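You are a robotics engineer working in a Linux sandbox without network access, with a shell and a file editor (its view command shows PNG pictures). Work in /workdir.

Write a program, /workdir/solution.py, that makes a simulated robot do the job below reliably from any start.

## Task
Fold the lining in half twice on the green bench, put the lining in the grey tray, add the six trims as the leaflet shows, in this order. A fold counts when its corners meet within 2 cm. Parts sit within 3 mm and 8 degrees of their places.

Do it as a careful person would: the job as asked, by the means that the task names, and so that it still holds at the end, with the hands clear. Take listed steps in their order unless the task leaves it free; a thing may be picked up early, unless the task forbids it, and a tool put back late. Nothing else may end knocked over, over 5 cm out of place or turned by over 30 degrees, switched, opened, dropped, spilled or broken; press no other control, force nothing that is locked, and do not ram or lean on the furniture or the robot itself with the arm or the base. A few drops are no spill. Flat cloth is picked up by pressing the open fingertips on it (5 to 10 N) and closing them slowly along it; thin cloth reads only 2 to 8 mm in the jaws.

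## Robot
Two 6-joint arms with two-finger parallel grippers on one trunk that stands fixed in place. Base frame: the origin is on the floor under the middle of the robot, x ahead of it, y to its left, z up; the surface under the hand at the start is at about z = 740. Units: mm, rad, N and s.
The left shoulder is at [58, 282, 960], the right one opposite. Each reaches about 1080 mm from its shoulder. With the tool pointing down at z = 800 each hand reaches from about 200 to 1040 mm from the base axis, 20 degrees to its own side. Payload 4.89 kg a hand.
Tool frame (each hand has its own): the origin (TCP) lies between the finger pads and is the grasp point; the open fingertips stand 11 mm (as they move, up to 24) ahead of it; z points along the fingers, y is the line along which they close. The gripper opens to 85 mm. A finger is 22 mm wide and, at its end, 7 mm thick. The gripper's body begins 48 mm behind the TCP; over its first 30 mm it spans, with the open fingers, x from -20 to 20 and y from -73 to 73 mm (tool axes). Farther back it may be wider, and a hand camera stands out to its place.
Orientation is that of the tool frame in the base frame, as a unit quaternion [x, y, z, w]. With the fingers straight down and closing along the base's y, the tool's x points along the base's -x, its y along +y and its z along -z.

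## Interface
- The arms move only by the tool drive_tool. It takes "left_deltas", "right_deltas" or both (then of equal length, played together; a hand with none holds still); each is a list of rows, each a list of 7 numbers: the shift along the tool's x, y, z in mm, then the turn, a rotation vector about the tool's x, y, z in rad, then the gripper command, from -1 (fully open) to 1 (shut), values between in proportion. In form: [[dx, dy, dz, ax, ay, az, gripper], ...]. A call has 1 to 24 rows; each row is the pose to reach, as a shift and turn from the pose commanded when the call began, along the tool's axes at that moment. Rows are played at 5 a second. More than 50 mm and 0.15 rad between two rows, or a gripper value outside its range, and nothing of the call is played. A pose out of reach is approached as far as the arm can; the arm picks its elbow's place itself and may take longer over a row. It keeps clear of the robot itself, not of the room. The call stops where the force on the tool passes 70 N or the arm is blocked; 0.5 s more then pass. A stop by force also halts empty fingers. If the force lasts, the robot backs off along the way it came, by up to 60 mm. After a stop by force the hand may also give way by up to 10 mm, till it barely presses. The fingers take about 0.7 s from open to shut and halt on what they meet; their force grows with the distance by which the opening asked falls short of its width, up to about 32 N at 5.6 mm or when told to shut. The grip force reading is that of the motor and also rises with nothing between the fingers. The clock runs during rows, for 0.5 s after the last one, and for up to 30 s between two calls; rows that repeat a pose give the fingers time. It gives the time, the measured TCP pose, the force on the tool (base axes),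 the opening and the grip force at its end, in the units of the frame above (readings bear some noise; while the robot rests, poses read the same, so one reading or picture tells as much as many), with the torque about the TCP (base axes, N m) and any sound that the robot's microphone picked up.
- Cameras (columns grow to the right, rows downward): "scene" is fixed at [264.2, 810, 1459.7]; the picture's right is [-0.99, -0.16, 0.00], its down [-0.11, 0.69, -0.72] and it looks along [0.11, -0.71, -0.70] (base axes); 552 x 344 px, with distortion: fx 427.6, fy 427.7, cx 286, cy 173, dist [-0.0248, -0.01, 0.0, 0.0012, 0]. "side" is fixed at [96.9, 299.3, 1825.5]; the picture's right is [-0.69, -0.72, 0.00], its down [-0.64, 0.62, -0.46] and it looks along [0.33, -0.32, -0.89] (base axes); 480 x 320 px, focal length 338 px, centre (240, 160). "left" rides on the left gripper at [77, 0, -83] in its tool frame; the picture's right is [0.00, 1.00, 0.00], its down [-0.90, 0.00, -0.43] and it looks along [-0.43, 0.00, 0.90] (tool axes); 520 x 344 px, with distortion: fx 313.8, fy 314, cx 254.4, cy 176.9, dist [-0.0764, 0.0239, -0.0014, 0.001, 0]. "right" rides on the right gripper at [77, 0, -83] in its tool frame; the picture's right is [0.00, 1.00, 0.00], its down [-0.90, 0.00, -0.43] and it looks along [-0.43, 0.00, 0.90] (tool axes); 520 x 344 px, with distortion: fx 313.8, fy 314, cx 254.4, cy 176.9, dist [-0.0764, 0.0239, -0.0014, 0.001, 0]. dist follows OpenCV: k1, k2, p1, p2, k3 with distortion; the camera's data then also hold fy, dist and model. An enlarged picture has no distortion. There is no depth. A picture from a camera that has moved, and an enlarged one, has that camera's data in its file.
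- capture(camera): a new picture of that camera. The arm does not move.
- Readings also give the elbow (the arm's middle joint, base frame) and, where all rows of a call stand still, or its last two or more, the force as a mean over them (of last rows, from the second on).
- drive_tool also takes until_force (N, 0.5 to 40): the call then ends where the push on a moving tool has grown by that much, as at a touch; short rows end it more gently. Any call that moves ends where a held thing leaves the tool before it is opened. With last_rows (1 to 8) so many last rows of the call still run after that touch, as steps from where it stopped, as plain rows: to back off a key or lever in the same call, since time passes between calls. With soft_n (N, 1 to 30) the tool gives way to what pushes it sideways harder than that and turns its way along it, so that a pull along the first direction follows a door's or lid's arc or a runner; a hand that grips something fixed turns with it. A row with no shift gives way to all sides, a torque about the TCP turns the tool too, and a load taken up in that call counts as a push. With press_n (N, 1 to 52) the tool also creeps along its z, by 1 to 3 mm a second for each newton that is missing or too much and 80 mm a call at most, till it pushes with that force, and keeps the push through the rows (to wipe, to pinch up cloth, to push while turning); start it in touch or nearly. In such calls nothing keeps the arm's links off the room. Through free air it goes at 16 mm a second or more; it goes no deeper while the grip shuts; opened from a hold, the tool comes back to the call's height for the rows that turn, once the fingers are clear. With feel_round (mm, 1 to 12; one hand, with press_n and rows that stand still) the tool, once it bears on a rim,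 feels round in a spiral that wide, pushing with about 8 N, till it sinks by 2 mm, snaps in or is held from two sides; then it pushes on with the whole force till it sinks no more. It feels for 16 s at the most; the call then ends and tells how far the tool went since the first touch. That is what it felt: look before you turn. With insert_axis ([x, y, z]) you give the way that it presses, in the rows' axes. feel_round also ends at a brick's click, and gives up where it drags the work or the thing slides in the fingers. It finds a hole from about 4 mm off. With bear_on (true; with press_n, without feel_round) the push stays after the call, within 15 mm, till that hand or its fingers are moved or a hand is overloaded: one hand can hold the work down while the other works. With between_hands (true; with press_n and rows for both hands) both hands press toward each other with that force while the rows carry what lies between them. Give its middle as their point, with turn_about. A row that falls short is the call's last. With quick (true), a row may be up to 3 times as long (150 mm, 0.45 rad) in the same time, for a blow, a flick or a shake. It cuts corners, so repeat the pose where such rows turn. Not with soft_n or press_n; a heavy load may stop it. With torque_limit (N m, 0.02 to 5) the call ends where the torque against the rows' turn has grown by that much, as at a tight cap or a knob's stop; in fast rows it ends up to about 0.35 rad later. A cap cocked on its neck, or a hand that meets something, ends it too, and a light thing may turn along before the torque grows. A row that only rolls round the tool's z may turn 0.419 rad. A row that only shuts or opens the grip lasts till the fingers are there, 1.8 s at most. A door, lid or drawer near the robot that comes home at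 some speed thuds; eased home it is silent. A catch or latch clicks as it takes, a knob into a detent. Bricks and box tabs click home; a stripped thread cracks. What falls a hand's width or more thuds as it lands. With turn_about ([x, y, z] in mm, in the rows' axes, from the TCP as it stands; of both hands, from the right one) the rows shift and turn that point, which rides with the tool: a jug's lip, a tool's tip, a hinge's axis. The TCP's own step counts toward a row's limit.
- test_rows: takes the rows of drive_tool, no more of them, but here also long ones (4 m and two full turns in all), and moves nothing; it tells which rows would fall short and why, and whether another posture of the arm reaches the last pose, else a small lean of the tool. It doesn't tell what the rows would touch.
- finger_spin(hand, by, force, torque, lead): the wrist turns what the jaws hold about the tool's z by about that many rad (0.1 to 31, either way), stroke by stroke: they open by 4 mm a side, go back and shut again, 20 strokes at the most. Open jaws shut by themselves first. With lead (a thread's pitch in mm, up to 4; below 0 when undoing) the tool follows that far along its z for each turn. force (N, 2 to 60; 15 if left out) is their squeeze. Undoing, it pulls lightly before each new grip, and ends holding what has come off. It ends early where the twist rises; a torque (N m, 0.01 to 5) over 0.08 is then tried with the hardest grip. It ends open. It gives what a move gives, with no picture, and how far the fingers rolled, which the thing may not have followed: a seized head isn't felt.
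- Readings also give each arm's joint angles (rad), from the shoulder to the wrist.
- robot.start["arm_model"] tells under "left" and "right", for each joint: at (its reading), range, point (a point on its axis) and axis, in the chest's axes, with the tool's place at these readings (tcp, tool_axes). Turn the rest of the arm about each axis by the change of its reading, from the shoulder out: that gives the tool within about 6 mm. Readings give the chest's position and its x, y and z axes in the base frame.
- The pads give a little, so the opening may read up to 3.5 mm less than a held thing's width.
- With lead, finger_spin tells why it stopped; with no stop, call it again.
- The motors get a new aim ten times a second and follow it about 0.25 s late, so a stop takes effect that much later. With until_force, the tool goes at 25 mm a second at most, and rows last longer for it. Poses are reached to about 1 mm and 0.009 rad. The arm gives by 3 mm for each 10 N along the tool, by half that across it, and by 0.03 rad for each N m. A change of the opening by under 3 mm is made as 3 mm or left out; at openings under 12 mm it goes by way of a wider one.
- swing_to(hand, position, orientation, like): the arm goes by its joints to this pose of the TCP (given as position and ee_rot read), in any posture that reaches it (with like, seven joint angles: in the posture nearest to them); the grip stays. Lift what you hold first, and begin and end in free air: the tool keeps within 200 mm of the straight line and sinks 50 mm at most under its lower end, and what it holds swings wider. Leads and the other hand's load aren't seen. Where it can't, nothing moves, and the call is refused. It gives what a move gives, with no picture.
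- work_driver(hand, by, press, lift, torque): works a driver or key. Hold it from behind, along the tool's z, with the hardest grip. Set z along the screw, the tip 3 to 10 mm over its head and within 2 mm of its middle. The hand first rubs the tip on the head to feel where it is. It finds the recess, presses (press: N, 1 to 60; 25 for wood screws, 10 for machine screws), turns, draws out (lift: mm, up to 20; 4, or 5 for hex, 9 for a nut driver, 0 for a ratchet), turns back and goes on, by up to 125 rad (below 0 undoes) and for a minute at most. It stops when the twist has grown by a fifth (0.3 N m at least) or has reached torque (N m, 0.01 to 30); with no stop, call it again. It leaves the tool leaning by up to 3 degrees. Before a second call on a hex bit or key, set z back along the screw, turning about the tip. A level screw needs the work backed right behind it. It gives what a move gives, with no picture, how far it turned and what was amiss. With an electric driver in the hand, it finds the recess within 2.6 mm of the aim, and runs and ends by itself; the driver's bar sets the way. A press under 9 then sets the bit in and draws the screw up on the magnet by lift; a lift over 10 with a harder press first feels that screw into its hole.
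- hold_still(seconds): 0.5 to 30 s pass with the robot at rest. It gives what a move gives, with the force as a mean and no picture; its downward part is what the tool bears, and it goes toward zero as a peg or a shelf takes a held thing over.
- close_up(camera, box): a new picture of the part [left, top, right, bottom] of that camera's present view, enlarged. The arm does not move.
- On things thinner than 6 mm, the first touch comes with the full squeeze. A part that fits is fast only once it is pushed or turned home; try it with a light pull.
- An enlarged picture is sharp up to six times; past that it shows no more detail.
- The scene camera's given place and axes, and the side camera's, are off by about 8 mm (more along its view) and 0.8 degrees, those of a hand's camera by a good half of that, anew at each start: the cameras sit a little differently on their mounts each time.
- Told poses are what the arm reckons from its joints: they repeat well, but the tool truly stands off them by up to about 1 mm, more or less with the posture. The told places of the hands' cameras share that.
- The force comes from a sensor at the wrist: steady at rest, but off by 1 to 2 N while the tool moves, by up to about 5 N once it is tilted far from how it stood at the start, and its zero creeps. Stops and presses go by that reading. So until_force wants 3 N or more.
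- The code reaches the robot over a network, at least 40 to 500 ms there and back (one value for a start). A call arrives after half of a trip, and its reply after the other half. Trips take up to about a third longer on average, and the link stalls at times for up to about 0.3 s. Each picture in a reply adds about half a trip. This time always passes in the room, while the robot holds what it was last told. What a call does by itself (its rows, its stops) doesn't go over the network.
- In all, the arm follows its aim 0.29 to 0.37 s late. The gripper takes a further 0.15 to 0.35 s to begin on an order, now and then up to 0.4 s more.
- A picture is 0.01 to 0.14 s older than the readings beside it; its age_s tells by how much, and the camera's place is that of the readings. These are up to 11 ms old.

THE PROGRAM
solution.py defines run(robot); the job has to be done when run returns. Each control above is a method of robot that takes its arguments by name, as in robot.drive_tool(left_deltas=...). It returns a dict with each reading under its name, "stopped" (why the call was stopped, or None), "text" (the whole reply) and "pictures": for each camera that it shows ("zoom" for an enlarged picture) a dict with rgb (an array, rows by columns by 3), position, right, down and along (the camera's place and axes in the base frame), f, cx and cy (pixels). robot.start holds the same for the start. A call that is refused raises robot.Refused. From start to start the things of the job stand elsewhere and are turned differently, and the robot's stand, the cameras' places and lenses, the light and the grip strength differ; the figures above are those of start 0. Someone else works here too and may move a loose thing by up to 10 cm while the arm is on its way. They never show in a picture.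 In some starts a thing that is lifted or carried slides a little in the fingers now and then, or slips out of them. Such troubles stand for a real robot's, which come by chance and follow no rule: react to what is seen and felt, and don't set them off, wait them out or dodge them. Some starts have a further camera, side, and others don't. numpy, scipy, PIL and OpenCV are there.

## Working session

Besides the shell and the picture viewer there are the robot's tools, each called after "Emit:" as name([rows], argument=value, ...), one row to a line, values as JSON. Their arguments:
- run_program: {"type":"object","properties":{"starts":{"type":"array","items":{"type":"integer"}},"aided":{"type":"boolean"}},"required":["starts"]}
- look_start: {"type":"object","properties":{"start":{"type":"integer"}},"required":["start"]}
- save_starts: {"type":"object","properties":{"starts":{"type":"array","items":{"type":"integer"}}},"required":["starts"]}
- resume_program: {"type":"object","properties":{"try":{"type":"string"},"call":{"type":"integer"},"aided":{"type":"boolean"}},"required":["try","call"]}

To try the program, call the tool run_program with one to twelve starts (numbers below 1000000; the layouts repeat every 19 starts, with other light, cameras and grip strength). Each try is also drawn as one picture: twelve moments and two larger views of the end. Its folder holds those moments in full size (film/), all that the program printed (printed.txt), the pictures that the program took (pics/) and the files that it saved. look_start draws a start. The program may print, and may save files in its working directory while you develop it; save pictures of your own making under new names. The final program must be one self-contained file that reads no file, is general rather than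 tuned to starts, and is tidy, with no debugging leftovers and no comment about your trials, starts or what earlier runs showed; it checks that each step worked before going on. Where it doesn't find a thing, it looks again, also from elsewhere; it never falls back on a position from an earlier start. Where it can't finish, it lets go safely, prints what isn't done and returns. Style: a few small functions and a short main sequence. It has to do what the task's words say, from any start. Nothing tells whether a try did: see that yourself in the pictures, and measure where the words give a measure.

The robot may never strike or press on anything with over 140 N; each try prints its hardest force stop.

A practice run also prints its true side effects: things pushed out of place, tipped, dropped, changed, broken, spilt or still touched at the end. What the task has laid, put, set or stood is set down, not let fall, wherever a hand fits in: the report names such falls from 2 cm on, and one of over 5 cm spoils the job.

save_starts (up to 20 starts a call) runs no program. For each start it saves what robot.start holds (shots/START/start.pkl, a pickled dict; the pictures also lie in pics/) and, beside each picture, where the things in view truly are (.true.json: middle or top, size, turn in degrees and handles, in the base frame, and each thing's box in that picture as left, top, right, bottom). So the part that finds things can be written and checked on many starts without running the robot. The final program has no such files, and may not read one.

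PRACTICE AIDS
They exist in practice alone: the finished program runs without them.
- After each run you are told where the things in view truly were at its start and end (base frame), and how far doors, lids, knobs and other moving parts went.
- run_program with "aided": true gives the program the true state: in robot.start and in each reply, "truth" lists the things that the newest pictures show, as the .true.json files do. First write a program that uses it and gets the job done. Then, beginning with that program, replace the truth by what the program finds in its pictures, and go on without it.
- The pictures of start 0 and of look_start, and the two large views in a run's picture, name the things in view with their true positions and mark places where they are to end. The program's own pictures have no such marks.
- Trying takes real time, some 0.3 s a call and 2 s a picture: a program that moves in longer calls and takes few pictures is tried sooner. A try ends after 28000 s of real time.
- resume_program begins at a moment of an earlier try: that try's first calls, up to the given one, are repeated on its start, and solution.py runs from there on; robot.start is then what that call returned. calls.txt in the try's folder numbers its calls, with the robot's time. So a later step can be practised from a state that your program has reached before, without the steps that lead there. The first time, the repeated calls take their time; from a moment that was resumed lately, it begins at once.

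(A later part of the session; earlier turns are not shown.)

View /workdir/tmp/b.png

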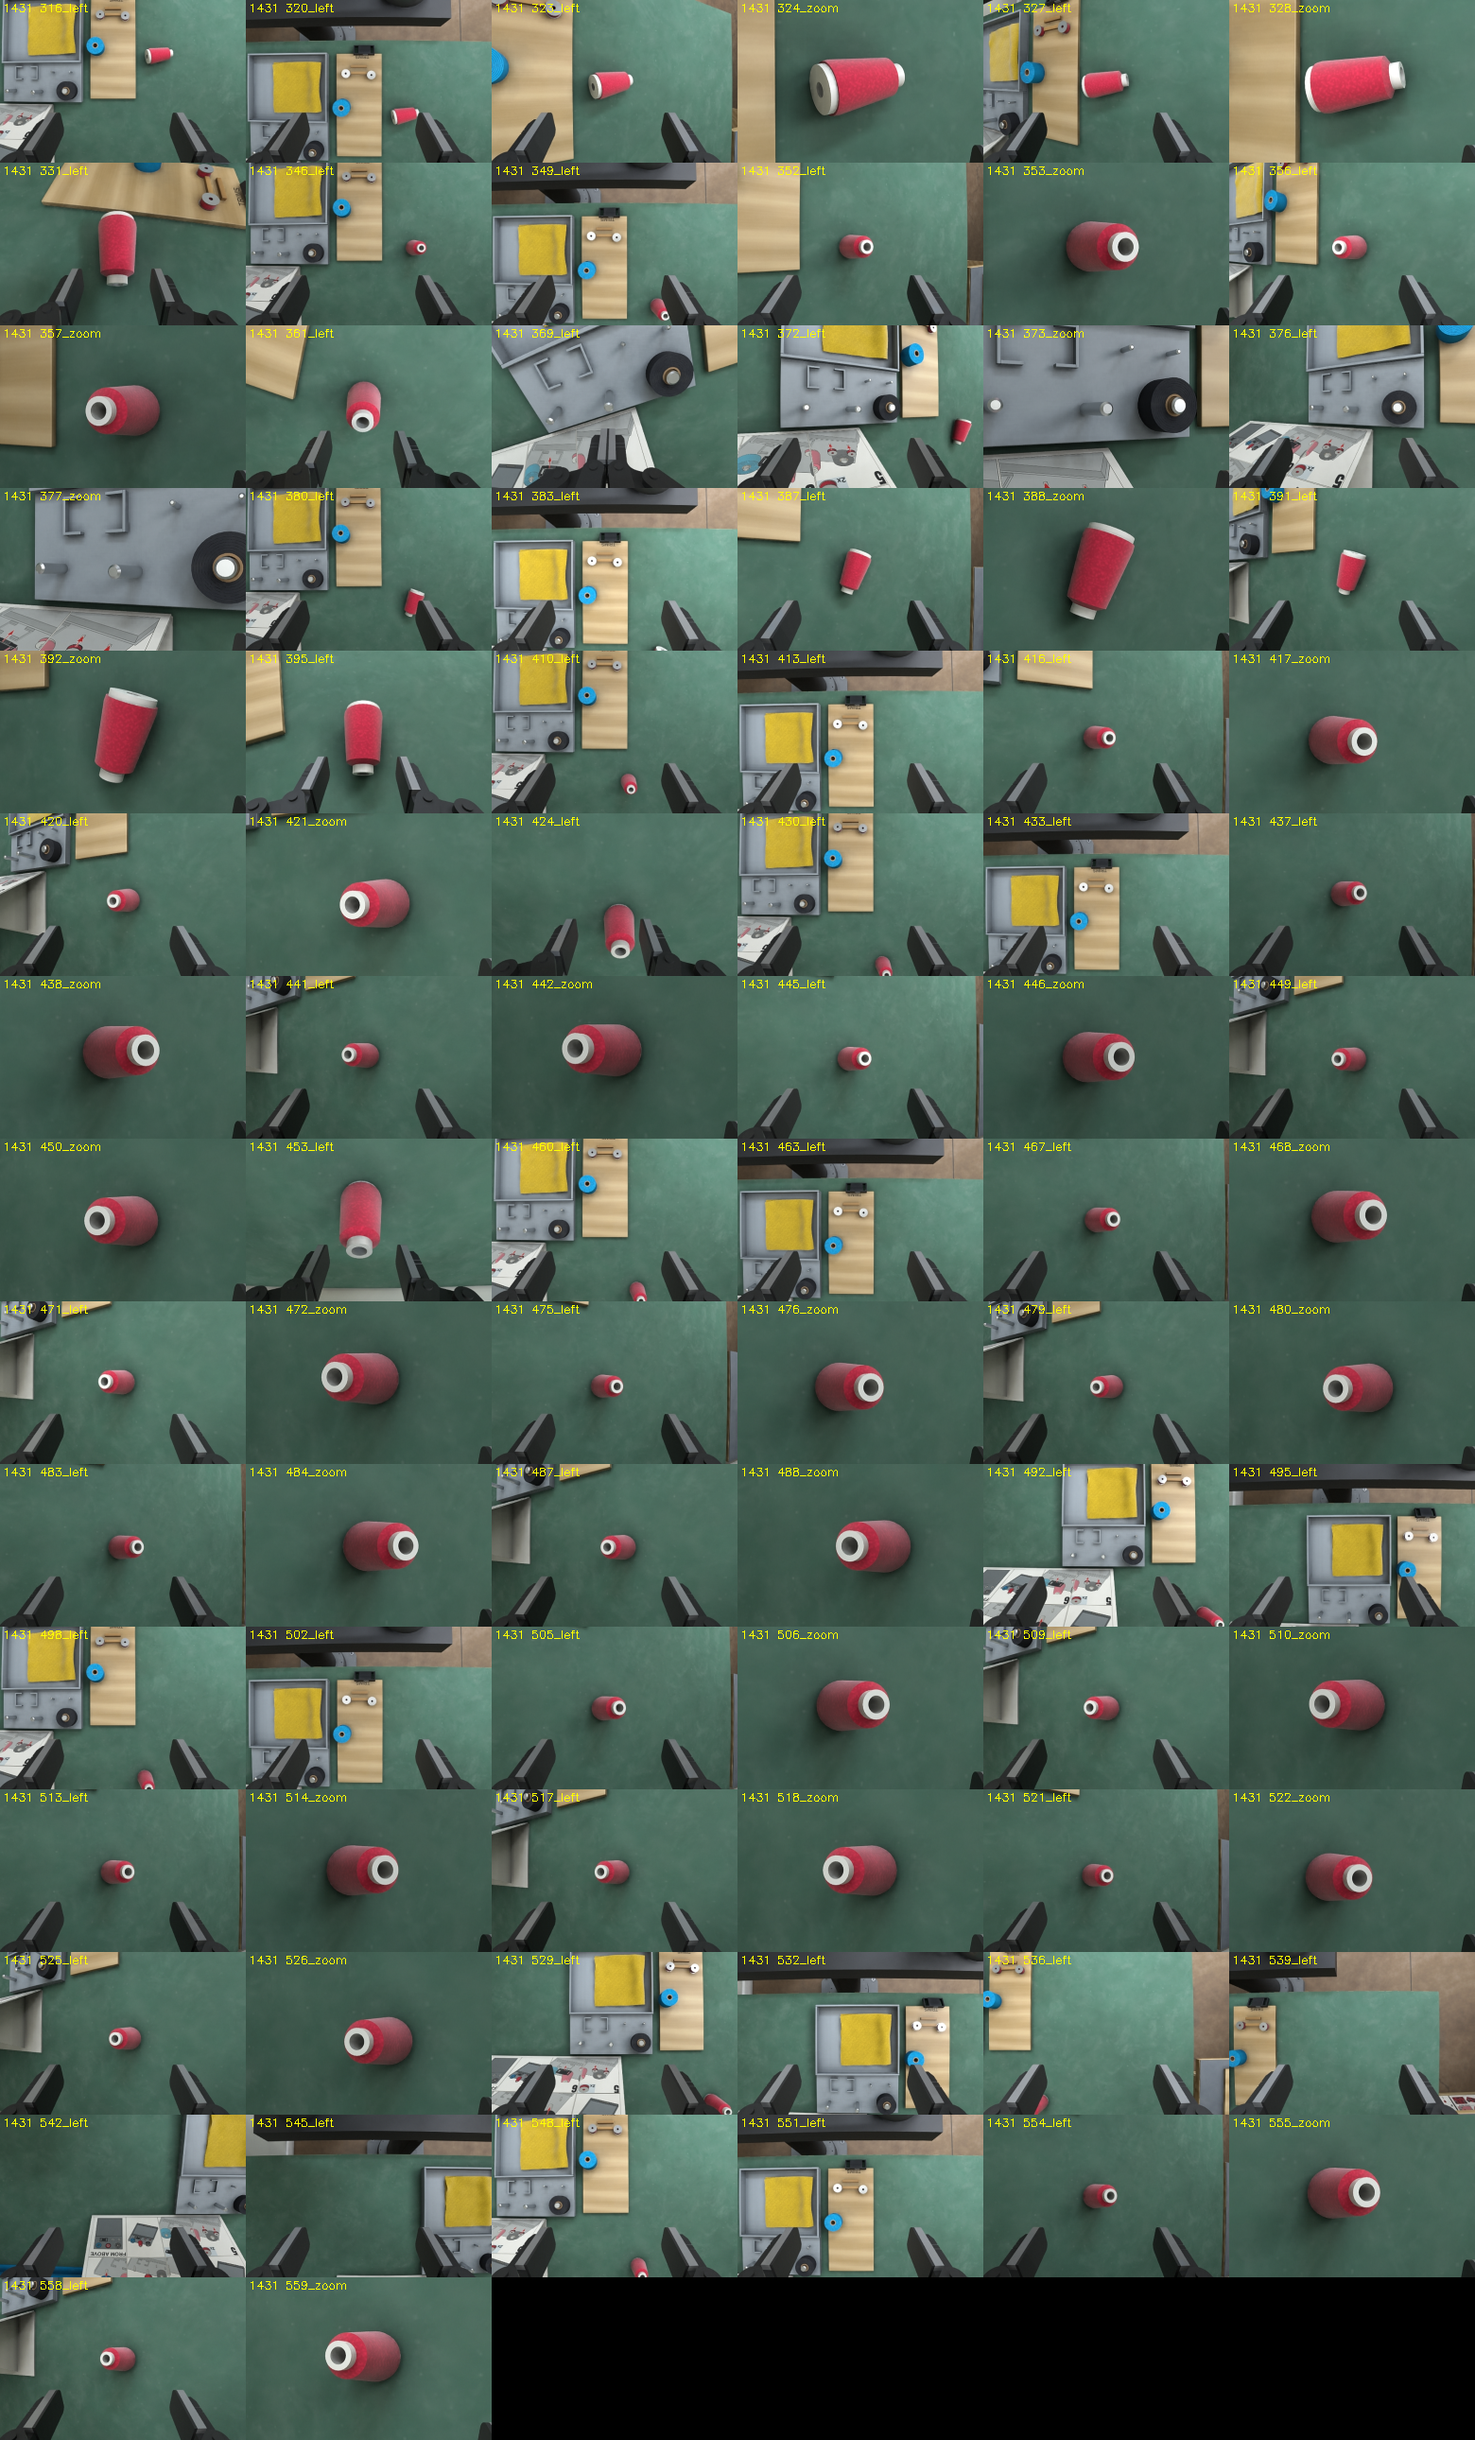

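View /workdir/tmp/a.png

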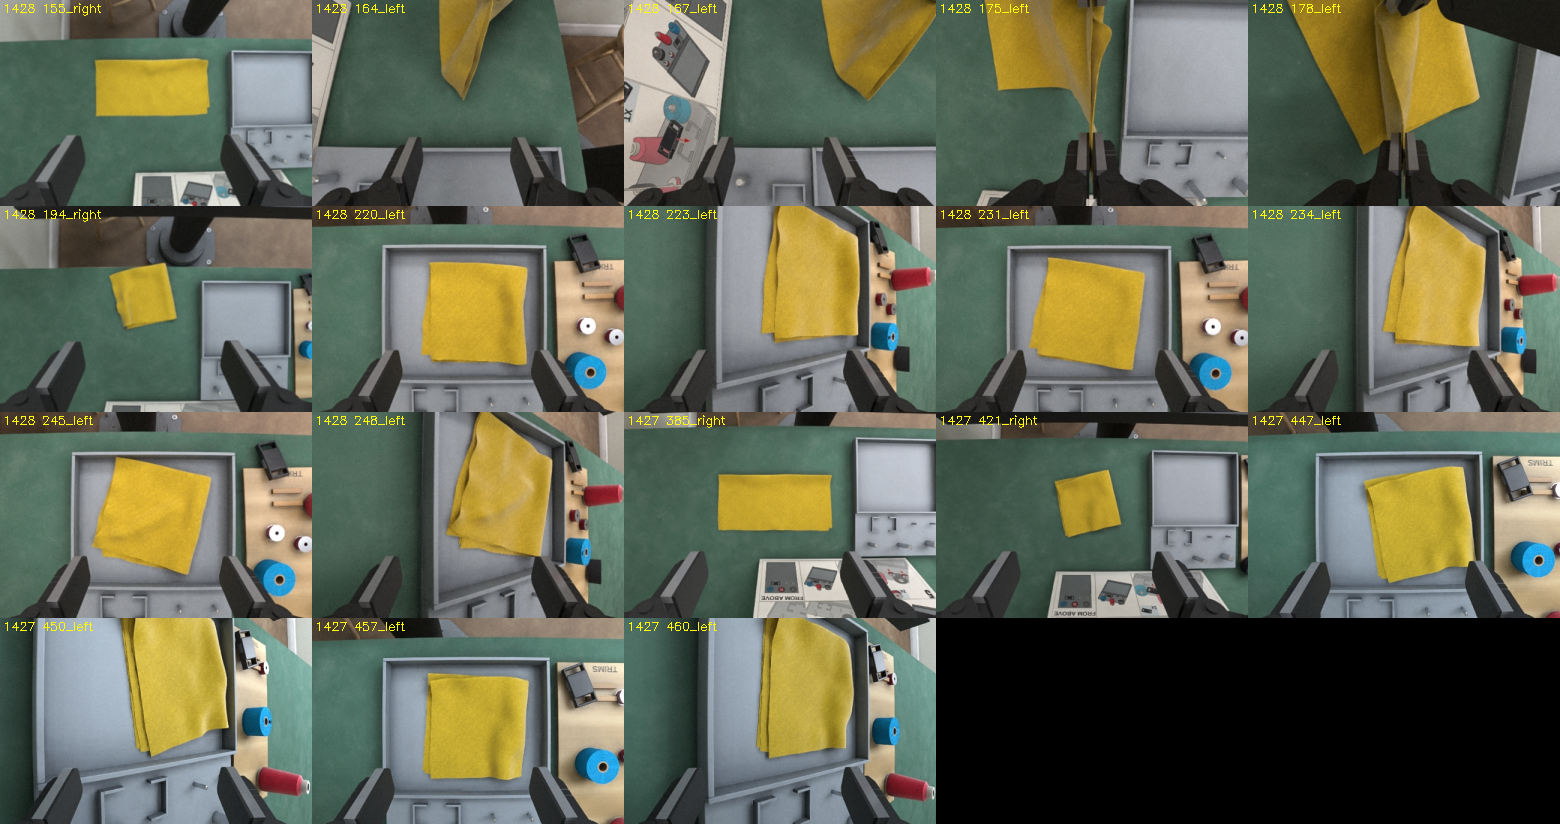

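```bash
cd /workdir; md5sum solution.py tmp/solution_103.py; cat dev/p7_trims.py; cat dev/p8_main.py
```

```text
e29d9d705b6e64247416419d4e66a354  solution.py
e29d9d705b6e64247416419d4e66a354  tmp/solution_103.py


# ---------------------------------------------------------------- adding the trims

# In the leaflet's order: the trim, its seat on the tray, the height of the peg or pocket there.
KIT = [(shape, np.array(seat[:2], float), seat[2])
       for shape, seat in zip((WEBBING, CONE, ZIP_TAPE, BOBBIN, BOBBIN, BUCKLE), PEGS + [(*POCKET, 8)])]
GRIP_DEPTH = {WEBBING: 20, CONE: 38, ZIP_TAPE: 19, BOBBIN: 10, BUCKLE: 8.5}
SURE = {WEBBING: 0.45, CONE: 0.25, ZIP_TAPE: 0.45, BOBBIN: 0.45, BUCKLE: 0.33}
LEAFLET = np.array([(172 + 0.57 * z, y, z - 17) for z in range(0, 200, 15) for y in range(-390, 40, 15)])
STOWED = np.array([COMPARTMENT + (x, y, 35) for x, y in grid((-75, 76), (-75, 76), 25)])


def clearance(place, axes, opening, cloud):
    """How near the left gripper and its camera come to any of those points."""
    seen = (cloud - place) @ axes
    back = reach_of_fingers(opening) - seen[:, 2]
    thick = np.interp(back, [35, 45, 95, 105], [11, 20, 20, 45])
    wide = np.interp(back, [0, 30, 45, 75], [opening / 2 + 8, opening / 2 + 14, opening / 2 + 32, opening / 6 + 60])
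    gaps = np.max([np.abs(seen[:, 0]) - thick, np.abs(seen[:, 1]) - wide, -back], 0)
    return min(gaps.min(), np.linalg.norm(seen - CAMERA_AT, axis=1).min() - 35)


def strain(place, axes, opening, cloud):
    """The cost of a pose for the left arm: out of its easy reach, near to things, or turned far."""
    centre, forearm, _ = wrist('left', place, axes)
    out, rolled = centre[:2] - SHOULDER['left'], abs(twist('left', place, axes))
    misses = [285 - np.linalg.norm(out), np.linalg.norm(out) - 850, 240 - abs(leftward(unit(out)) @ centre[:2]),
              850 - forearm[2], 3 * (rolled - 140), BENCH + 45 - (place + axes @ CAMERA_AT)[2]]
    return 10 * np.maximum(misses, 0).sum() + 6 * max(10 - clearance(place, axes, opening, cloud), 0) + rolled / 15


def easiest(rig, options):
    """Of options that begin with (cost, place, axes), the cheapest one that the left arm can reach from above."""
    for option in sorted(options, key=lambda option: option[0])[:40]:
        place, axes = option[1:3]
        if rig.reaches('left', rig.route('left', place - 50 * axes[:, 2] + 60 * Z, axes) + [(place - 3 * Z, axes)]):
            return option
    raise Failed('a place is out of reach')


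def two_looks(rig, target):
    """A whole and an enlarged picture of the target from either side."""
    return zip(*[(rig.look_at('left', target, 270, roll=roll), rig.look('left', [135, 95, 375, 255])) for roll in (25, -25)])


def find_tray(rig):
    """The tray, and its grey as the left camera sees it."""
    for target in ([500, 120], [460, 0], [460, 240]):
        rig.rise(['left'], TRAVEL - 150)
        tray = tray_in([rig.look_at('left', at(target, BENCH), 500)])
        if tray.score > 0.25:
            views, _ = two_looks(rig, tray.point([80, 0, 20]))
            tray.refine(views, (2, 2, 1, 0, 0, 0.5))
            plate = views[0].pixels(tray.point([[(57, y, 0) for y in range(0, 120, 5)]]))
            tray.grey = np.median(sample(views[0].rgb, plate)[0], 0)
            if tray.score > 0.3:
                return tray
    raise Failed('the tray was not found')


def fixtures(tray, placed):
    """Points on the tray, the leaflet behind it, the lining and the trims that are in their places."""
    trims = [at(seat, shape.height) + shape.edges.mean(1) for shape, seat, _ in placed]
    return tray.point(np.vstack([TRAY.edges.mean(1), LEAFLET, STOWED, *trims]))


def sighted(views, shape, place, axes):
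    """The best fit near that pose; a cone that lies on its side is also tried end for end."""
    poses = [(place, axes)]
    if shape is CONE and axes[2, 2] < 0.7:
        poses.append((place - axes[:, 2] * [1, 1, 0] * shape.height, turn(Z, 180) @ axes))
    return max((Sighting(views, shape, *pose, doubt) for pose in poses for doubt in ((3, 3, 4, 7, 7, 4), (2, 2, 3, 4, 4, 3))),
               key=lambda trim: trim.score)


def blot_out(view, tray, placed):
    """Paints over the trims that are in their places, so that none is taken for a loose one."""
    for shape, seat, _ in placed:
        hull = [at(seat + (shape.width / 2 + 6) * bearing(angle), z)
                for angle in range(0, 360, 30) for z in (0, shape.height + 2)]
        cv2.fillConvexPoly(view.rgb, cv2.convexHull(np.int32(view.pixels(tray.point(hull)))), (200, 170, 40))
    return view


def find_trim(rig, shape, tray, placed):
    """A loose trim of that shape, points on all that stands near it, and spots on the bare bench."""
    for aside, toppled in ((240, shape is CONE), (0, shape is CONE), (240, True), (0, True), (520, True), (-300, True)):
        rig.rise(['left'], TRAVEL - 150)
        views = [blot_out(rig.look_at('left', tray.point([x, aside, 0]), 450), tray, placed) for x in (110, -70)]
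        own = grid((-300, 300), (aside - 140, aside + 220), 4)
        spots = tray.point(np.c_[own, 0 * own[:, 0]])[(own[:, 0] < 170) | (own[:, 1] > 60), :2]
        spots = spots[spots[:, 0] > 220]
        for guess in trims_in(views, shape, tray.grey, spots, toppled)[:3]:
            if guess.score < 0.7 * SURE[shape]:
                break
            trim = sighted(list(two_looks(rig, guess.middle))[1], shape, guess.place, guess.axes)
            note('guess', guess, trim)
            loose = all(np.linalg.norm(trim.middle - tray.point([*seat, 5])) > 12 for _, seat, _ in placed)
            if loose and trim.score > SURE[shape] * (0.8 if trim.tilt > 45 and shape is BOBBIN else 1):
                near = spots[np.linalg.norm(spots - trim.middle[:2], axis=1) < 130]
                others = [other.cloud() for kind in SURE for other in trims_in(views, kind, tray.grey, near, kind is CONE)[:2]
                          if other.score > SURE[kind] + 0.05 and np.linalg.norm(other.middle - trim.middle) > 22]
                return trim, np.vstack([fixtures(tray, placed)] + others), bare_spots(views, trim.middle[:2])
    raise Failed(f'the {shape.name} was not found')


def bare_spots(views, near):
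    """Spots with room on the bare bench within the left hand's easy reach, the nearest first."""
    origin, size = np.array([200., -500.]), np.array([600., 1300.])
    bare = np.any([ndimage.binary_opening(is_bench(view.plan(origin, size, BENCH, 4.))) for view in views], 0)
    spots = np.argwhere(ndimage.distance_transform_edt(ndimage.binary_closing(bare)) > 17)[::7] * 4 + origin
    spots = spots[np.abs(np.linalg.norm(spots - SHOULDER['left'], axis=1) - 560) < 200]
    return spots[np.argsort(np.linalg.norm(spots - near, axis=1))]


def outside(cloud, middle, shape):
    """The points that do not belong to a peg or pocket which holds such a trim there."""
    return cloud[np.linalg.norm(cloud[:, :2] - middle[:2], axis=1) > (10 if shape.round else 42)]


def grasps(trim):
    """The (cost, place, axes, width) of the ways to take a trim; with no cost it can go straight to its seat."""
    shape = trim.shape
    if trim.tilt > 45:
        tip, past = heading(trim.up), min(0.4 * shape.height, 16)
        for lean in (55, 45, 20, 0, -20):
            tips = trim.middle + Z * max(3, 2 + bearing(abs(lean)) @ [past, 11] - shape.width / 2)
            for axes in (tool(tip, -lean), tool(tip + 180, lean)):
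                place = tips + axes[:, 2] * (past - reach_of_fingers(shape.width))
                yield 100 - lean, place, axes, shape.width + 4 * (shape is CONE)
        return
    for yaw in range(0, 360, 10 if shape.round else 90):
        crosswise = not shape.round and yaw % 180 == 0
        width = 64 if crosswise else shape.width
        for lean in range(-50, 51, 10):
            axes = trim.axes @ tool(yaw, lean)
            tips = trim.point([0, 0, 11 * np.sin(np.radians(abs(lean))) - GRIP_DEPTH[shape]])
            yield 40 * crosswise + 30 * bool(lean) + abs(lean), tips - axes[:, 2] * reach_of_fingers(width), axes, width


def pick_up(rig, trim, cloud, tried):
    """Takes the trim in the left hand; tells its pose in the tool's frame, and whether it can go straight to its seat."""
    def cost(extra, place, axes, width):
        again = sum(abs(axes[:, 1] @ closing) > 0.85 for closing in tried)
        return extra + 50 * again + 20 * abs(axes[2, 1]) + strain(place, axes, min(width + 14, OPEN), cloud)

    shape, cloud = trim.shape, outside(cloud, trim.middle, trim.shape)
    _, place, axes, width, extra = easiest(rig, [(cost(*grasp), *grasp[1:], grasp[0]) for grasp in grasps(trim)])
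    note('grasp', extra, _, heading(axes[:, 1]) - 90, clearance(place, axes, width + 14, cloud))
    over = place - axes[:, 2] * (GRIP_DEPTH[shape] + 25)
    rig.opening['left'] = min(width + 14, OPEN)
    rig.move({'left': rig.route('left', over + 70 * Z, axes) + [(over, axes)]})
    again = Sighting([rig.look('left')], shape, trim.place, trim.axes, (1.5, 1.5, 1, 2, 2, 2))
    note('again', again, again.place - trim.place)
    if again.score < 0.6 * SURE[shape] or np.linalg.norm(again.place - trim.place) > 6:
        raise Failed(f'the {shape.name} has been moved')
    tried.append(axes[:, 1])
    rig.go('left', place, axes, until_force=5)
    short = rig.place('left')[2] - place[2]
    if short > GRIP_DEPTH[shape] * 0.6:
        raise Failed(f'the fingers could not get round the {shape.name}')
    if rig.touched():
        rig.shift(['left'], -1.5 * axes[:, 2])
    rig.grip(['left'], width + 6, width, width - 6, 0, 0)
    note('gripped', short, rig.gap('left'))
    if abs(rig.gap('left') + 1 - width) > 6:
        raise Failed(f'the {shape.name} is not in the fingers')
    tried.clear()
    return (axes.T @ (trim.place - rig.place('left')) * [1, 0, 1], axes.T @ trim.axes), extra == 0 and short < 3


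def in_hand(rig, view, shape, hold):
    """How the trim sits in the tool's frame: as it was taken, unless the picture shows that it has slid."""
    if rig.gap('left') < shape.width - 8:
        raise Failed(f'the {shape.name} has slipped out of the fingers')
    place, axes = rig.place('left'), rig.axes('left')
    top, turned = place + axes @ hold[0], axes @ hold[1]
    trim = max((Sighting([view], shape, top, turned, doubt) for doubt in ((1, 1, 1, 2, 2, 1), (3, 3, 3, 7, 7, 3))),
               key=lambda seen: seen.score)
    moved = np.array([trim.place - top, trim.point([0, 0, -shape.height]) - top + turned[:, 2] * shape.height])
    slid = np.linalg.norm(np.cross(moved, unit(top - view.place)), axis=1).max()
    note('inhand', trim, axes.T @ (trim.place - place), hold[0], np.degrees(axes.T @ trim.up)[:2], slid)
    if slid < (1.8 if shape.round else 3.5) and np.linalg.norm(moved[0]) < 7:
        return hold
    pitch = np.degrees(np.cross(turned[:, 2], trim.up) @ axes[:, 1])
    return axes.T @ (trim.place - place) * [1, 0, 1], turn(Y, pitch) @ hold[1]


def carrying(hold, place, axes):
    """The tool's pose that brings the held trim to that pose."""
    turned = axes @ hold[1].T
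    return place - turned @ hold[0], turned


def carry(rig, shape, place, axes, cloud):
    """Takes the held trim to that pose of the tool, no higher than what stands on the way makes needful."""
    start = rig.place('left')
    way = start[:2] + np.linspace(0, 1, 40)[:, None] * (place - start)[:2]
    aside = np.linalg.norm(cloud[:, None, :2] - way, axis=2).min(1)
    below = max(shape.height - GRIP_DEPTH[shape], shape.width / 4) + FINGERS
    tops = cloud[:, 2] + np.interp(aside - shape.width / 2, [20, 30, 110, 120], [below + 10, -15, -45, -300])
    level = max(tops.max(), start[2] + 25, place[2])
    rig.go('left', at(start, level), step=25)
    rig.move({'left': rig.route('left', at(place, level), axes) + [(place, axes)]}, step=25)


def let_go(rig, width):
    rig.grip(['left'], *[min(width + more, OPEN) for more in (0, 4, 4, 4)])
    rig.shift(['left'], -35 * rig.axes('left')[:, 2], step=12)
    rig.shift(['left'], 50 * Z)


def give_up_hold(rig):
    """After a mishap: lowers whatever the left hand still holds until it stands, and draws the hand back."""
    with suppress(Failed):
        if rig.opening['left'] == 0 and rig.gap('left') > 6:
            rig.go('left', at(rig.place('left'), BENCH + 20), until_force=4)
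    with suppress(Failed):
        if rig.place('left')[2] < BENCH + 130:
            let_go(rig, max(rig.gap('left'), rig.opening['left'] - 4))


def set_aside(rig, shape, hold, cloud, spots):
    """Sets the held trim on the bare bench, upright if the hand can turn it so, to be taken afresh."""
    gap, options = rig.gap('left'), []
    upright = hold[1][2, 2] < -0.6
    for spot in spots[:40]:
        for yaw in range(0, 360, 15) if upright else [90]:
            axes = turn(Z, yaw) @ (np.eye(3) if upright else turn(Y, 90) @ turn(Z, heading(hold[1][2, :2])).T)
            place, axes = carrying(hold, at(spot, BENCH + (shape.height if upright else shape.width / 2 + 4)), axes)
            cost = strain(place, axes, gap + 12, cloud) + np.linalg.norm(spot - spots[0]) / 10
            options.append((cost + 8 * Rotation.from_matrix(axes @ rig.axes('left').T).magnitude(), place, axes))
    cost, place, axes = easiest(rig, options)
    note('aside', cost, place, axes[:, 2], heading(axes[:, 1]) - 90)
    carry(rig, shape, place + 30 * Z, axes, cloud)
    if rig.go('left', place - 8 * Z, axes, until_force=4):
        rig.shift(['left'], 0.5 * Z)
    let_go(rig, gap + 6)


def put_on_seat(rig, shape, seat, rise, tray, hold, cloud):
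    """Lowers the held trim on to its peg or into its pocket; tells whether it went home."""
    def pose(height):
        return carrying(hold, tray.point([*seat, shape.height + height]), tray.axes @ turn(Z, yaw))

    def home():
        return rig.place('left')[2] < pose(5.5)[0][2]

    around, options = outside(cloud, tray.point([*seat, 0]), shape), []
    for yaw in range(0, 360, 10 if shape.round else 180):
        options.append((strain(*pose(0), shape.width + 7, around), *pose(0), yaw))
    yaw = easiest(rig, options)[3]
    note('seat', heading(pose(0)[1][:, 1]) - 90, clearance(*pose(0), shape.width + 11, around))
    carry(rig, shape, *pose(rise + 18), cloud)
    for _ in range(3):
        rig.wait()
        view = rig.look('left')
        hold = in_hand(rig, view, shape, hold)
        before = tray.point([*seat, 0])
        tray.refine([view], (0.8, 0.8, 0, 0, 0, 0.2))
        note('tray', tray, tray.point([*seat, 0]) - before)
        rig.go('left', *pose(rise + 4), step=10)
        rig.go('left', *pose(-1), until_force=6)
        note('down2', rig.place('left') - pose(0)[0], rig.force('left'), rig.touched())
        for feeling in ({}, {'feel_round': 4}):
            if not home():
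                rig.drive({'left': [[0] * 7] * 14}, press_n=9, **feeling)
                note('felt', feeling, rig.place('left') - pose(0)[0], rig.force('left'))
        if home() and rig.gap('left') > shape.width - 8:
            let_go(rig, shape.width + 2)
            return True
        rig.go('left', at(rig.place('left'), pose(rise + 18)[0][2]), step=10)
    return False


def seated(rig, shape, seat, tray):
    """Whether such a trim sits properly on that seat; the pictures also tell where the tray is now."""
    rig.rise(['left'], TRAVEL - 200)
    whole, enlarged = two_looks(rig, tray.point([*seat, shape.height / 2]))
    tray.refine(whole, (2, 2, 0.3, 0, 0, 0.7))
    if tray.score < 0.25:
        vars(tray).update(vars(find_tray(rig)))
        whole, enlarged = two_looks(rig, tray.point([*seat, shape.height / 2]))
    trim = sighted(enlarged, shape, tray.point([*seat, shape.height]), tray.axes)
    off = trim.place - tray.point([*seat, shape.height])
    note('seated', tray, trim, off, half_turn(heading(trim.axes[:, 0]) - heading(tray.axes[:, 0])))
    sure = SURE[shape] * (0.8 if shape.round else 1.1)      # the empty pocket has a buckle's outline
    return trim.score > sure and np.linalg.norm(off[:2]) < 3 and abs(off[2]) < 2.8 and trim.tilt < 7


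def add_trim(rig, tray, placed):
    """Puts the next trim after those `placed` in its place."""
    shape, seat, rise = KIT[len(placed)]
    tried, offered = [], False
    for _ in range(12):
        try:
            if offered and seated(rig, shape, seat, tray):
                return
            offered = False
            trim, cloud, spots = find_trim(rig, shape, tray, placed)
            hold, offered = pick_up(rig, trim, cloud, tried)
            if not (offered and put_on_seat(rig, shape, seat, rise, tray, hold, cloud)):
                offered = False
                set_aside(rig, shape, hold, cloud, spots)
        except Failed as e:
            note('failed', e)
            give_up_hold(rig)
    raise Failed(f'the {shape.name} could not be put in its place')


# ---------------------------------------------------------------- the job

def fold_twice(rig, bench, ends):
    end = first_fold(rig, bench, ends)
    strip = find_lining(rig, end + [60, -140])
    if not is_strip(strip):
        raise Failed('the first fold has come out askew')
    take_corners(rig, raise_end(rig, end))
    packet = find_lining(rig, second_fold(rig, bench, strip))
    if not is_packet(packet):
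        raise Failed('the second fold has come out askew')
    return packet


def fold_lining(rig, bench):
    """Spreads the lining and folds it twice, beginning afresh once after a mishap; tells how it lies then."""
    ends = spread_out(rig, bench)
    with suppress(Failed):
        return fold_twice(rig, bench, ends)
    put_down(rig)
    return fold_twice(rig, bench, spread_out(rig, bench))


def packet_in_tray(rig, tray):
    for distance in (300, 380):
        home = tray.point(COMPARTMENT)
        view = rig.look_at('left', home, distance)
        tray.refine([view], (2, 2, 0, 0, 0, 0.5))
        packet = Lining(view, home[2] + 4)
        if tray.score < 0.25:
            vars(tray).update(vars(find_tray(rig)))
        if packet.area and is_packet(packet, 0.8):
            if np.all(np.abs((packet.outline - tray.point(COMPARTMENT)[:2]) @ tray.axes[:2, :2]) < [108, 128]):
                return packet
    raise Failed('the lining does not lie folded in the tray')


def stow_lining(rig, packet):
    """Puts the folded lining in the tray's compartment and sees that its corners still meet; tells where the tray is."""
    park(rig, 'right')
    tray = find_tray(rig)
    home, back = tray.point(COMPARTMENT)[:2], tray.axes[:2, 1]
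    put_in_tray(rig, clear_of_tray(rig, packet, tray), home + 20 * back, back)
    packet = laid = packet_in_tray(rig, tray)
    corner, miss = top_corner(rig, packet)
    note('miss', packet, corner, miss, '-')
    for attempt, (remedy, allowed) in enumerate([(stroke, 9)] * 2 + [(move_corner, 13)] * 4):
        taut = (laid.middle - packet.middle) @ back > 12        # the whole packet has followed a stroke
        if np.linalg.norm(miss) < allowed or (remedy is stroke and taut):
            continue
        try:
            if remedy is stroke:
                stroke(rig, packet, back)
            else:
                move_corner(rig, packet, corner, miss, 16 + 9 * (attempt % 2), (corner - home) @ back + 118)
        except Failed:
            put_down(rig)
        packet = packet_in_tray(rig, tray)
        corner, miss = top_corner(rig, packet)
        note('miss', packet, corner, miss, remedy.__name__)
    if np.linalg.norm(miss) > 25:
        raise Failed('the corners of the lining have come apart')
    return tray


def run(robot):
    rig = Rig(robot)
    to_do = ['fold the lining', 'put it in the tray'] + [f'add the {shape.name}' for shape, _, _ in KIT]
    try:
        packet = fold_lining(rig, survey(rig))
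        to_do.pop(0)
        tray = stow_lining(rig, packet)
        to_do.pop(0)
        for done in range(len(KIT)):
            add_trim(rig, tray, KIT[:done])
            to_do.pop(0)
    except (Failed, robot.Refused) as failure:
        print(f'Stopped, as {failure}. Not done: {", ".join(to_do)}.')
        put_down(rig)
    with suppress(Failed, robot.Refused):
        rig.rise(HANDS, TRAVEL - 100)
```

```bash
cd /workdir; ls dev; cat tmp/t1.py; cat tmp/off.py; cat dev/tidy; ls -d */ | head -30
```

```text
check.py
dbg.py
e40.py
e41.py
e42.py
e43.py
e44.py
e45.py
e50.py
e51.py
e52.py
e53.py
e54.py
e55.py
e56.py
e57.py
e58.py
e59.py
e60.py
e61.py
e62.py
e63.py
e64.py
e65.py
e66.py
e67.py
e68.py
e69.py
e70.py
e71.py
mk
old
p1_core.py
p2_clothsee.py
p3_survey.py
p4_spread.py
p5_fold.py
p6_trimsee.py
p7_trims.py
p8_main.py
sub.py
t_cal.py
t_cal2.py
t_corn.py
t_tray0.py
tidy
exec(open('tmp/off.py').read())
np.set_printoptions(precision=2,suppress=True)
def V(run,n,fix): return View(pic(glob.glob(f'/workdir/runs/102_start{run}/pics/{n:03d}_*.png')[0]),fix)
def fixof(run,h):
    fs=[f for f in sorted(glob.glob(f'/workdir/runs/102_start{run}/pics/*_{h}.png')) if not f.split('/')[-1].startswith('000')]
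    return mount_error([pic(f) for f in fs[:6]])
if sys.argv[1]=='cone':
    fx=fixof(1412,'left'); tray=tray_in([V(1412,225,fx)]); plate=V(1412,229,fx); grey=np.median(sample(plate.rgb,plate.pixels(tray.point([[(57,y,0) for y in range(0,120,5)]])))[0],0)
    for a,z in (((305,308),(312,316)),((343,346),(350,354))):
        own=grid((-300,300),(100,460),4); spots=tray.point(np.c_[own,0*own[:,0]])[:,:2]
        for g in trims_in([V(1412,n,fx) for n in a],CONE,grey,spots,True)[:3]:
            zs=[V(1412,n,fx) for n in z]
            o=max((Sighting(zs,CONE,g.place,g.axes,d) for d in ((3,3,4,7,7,4),(2,2,3,4,4,3))),key=lambda t:t.score); t=sighted(zs,CONE,g.place,g.axes)
            print('guess',round(g.score,2),g.middle,g.up,'| old',round(o.score,2),o.up,'| new',round(t.score,2),t.middle,t.up)
else:
    for run,n,m,k in ((1413,216,220,246),(1414,209,213,236),(1412,221,225,246),(1423,244,248,270)):
        fl,fr=fixof(run,'left'),fixof(run,'right'); p=Lining(V(run,n,fr)); tray=tray_in([V(run,m,fl)])
        gap=(tray.point([0,-125,0])[:2]-p.edge(p.middle,p.across))@tray.axes[:2,1]
        b=tray.place.copy(); tray.refine([V(run,k,fl)],(2,2,0,0,0,0.5))
        print(run,'gap',round(gap),'rot',round(heading(p.ahead)),p.middle,'tray score after',round(tray.score,2),tray.place-b)
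import json,glob,sys,numpy as np,cv2
sys.path.insert(0,'/workdir')
src=''.join(open(f).read() for f in sorted(glob.glob('/workdir/dev/p[0-9]_*.py')))
def note(*a): pass
exec(src)
def pic(f):
    j=json.load(open(f[:-4]+'.json')); j={k:(np.array(v) if isinstance(v,list) else v) for k,v in j.items()}
    j['rgb']=cv2.imread(f)[...,::-1].copy(); return j
def load(run):
    d='/workdir/runs/'+run.replace('_','_start')
    fs={h:[f for f in sorted(glob.glob(d+'/pics/*_%s.png'%h)) if not f.split('/')[-1].startswith('000')] for h in HANDS}
    fix={h:mount_error([pic(f) for f in fs[h][:6]]) for h in HANDS}
    bench=Bench([View(pic(f),fix['left']) for f in fs['left'][:6]]+[View(pic(f),fix['right']) for f in fs['right'][:8]])
    return fs,fix,bench
#!/usr/bin/env python3
import glob,re,subprocess
t=''.join(open(f).read() for f in sorted(glob.glob('/workdir/dev/p[0-9]_*.py')))
t=re.sub(r'^ *note\(.*\n','',t,flags=re.M).replace('except Failed as e:','except Failed:')
open('/workdir/solution.py','w').write(t)
subprocess.run('cd /workdir; python3 -m py_compile solution.py; python3 dev/check.py; python3 -m pyflakes solution.py 2>/dev/null; grep -n "note\\|log(\\|truth" solution.py; wc -l solution.py; md5sum solution.py; date',shell=True)
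__pycache__/
dev/
dev_bak_1800/
dev_bak_2200/
dev_bak_2320/
keeps/
pics/
runs/
shots/
start0/
tmp/
```

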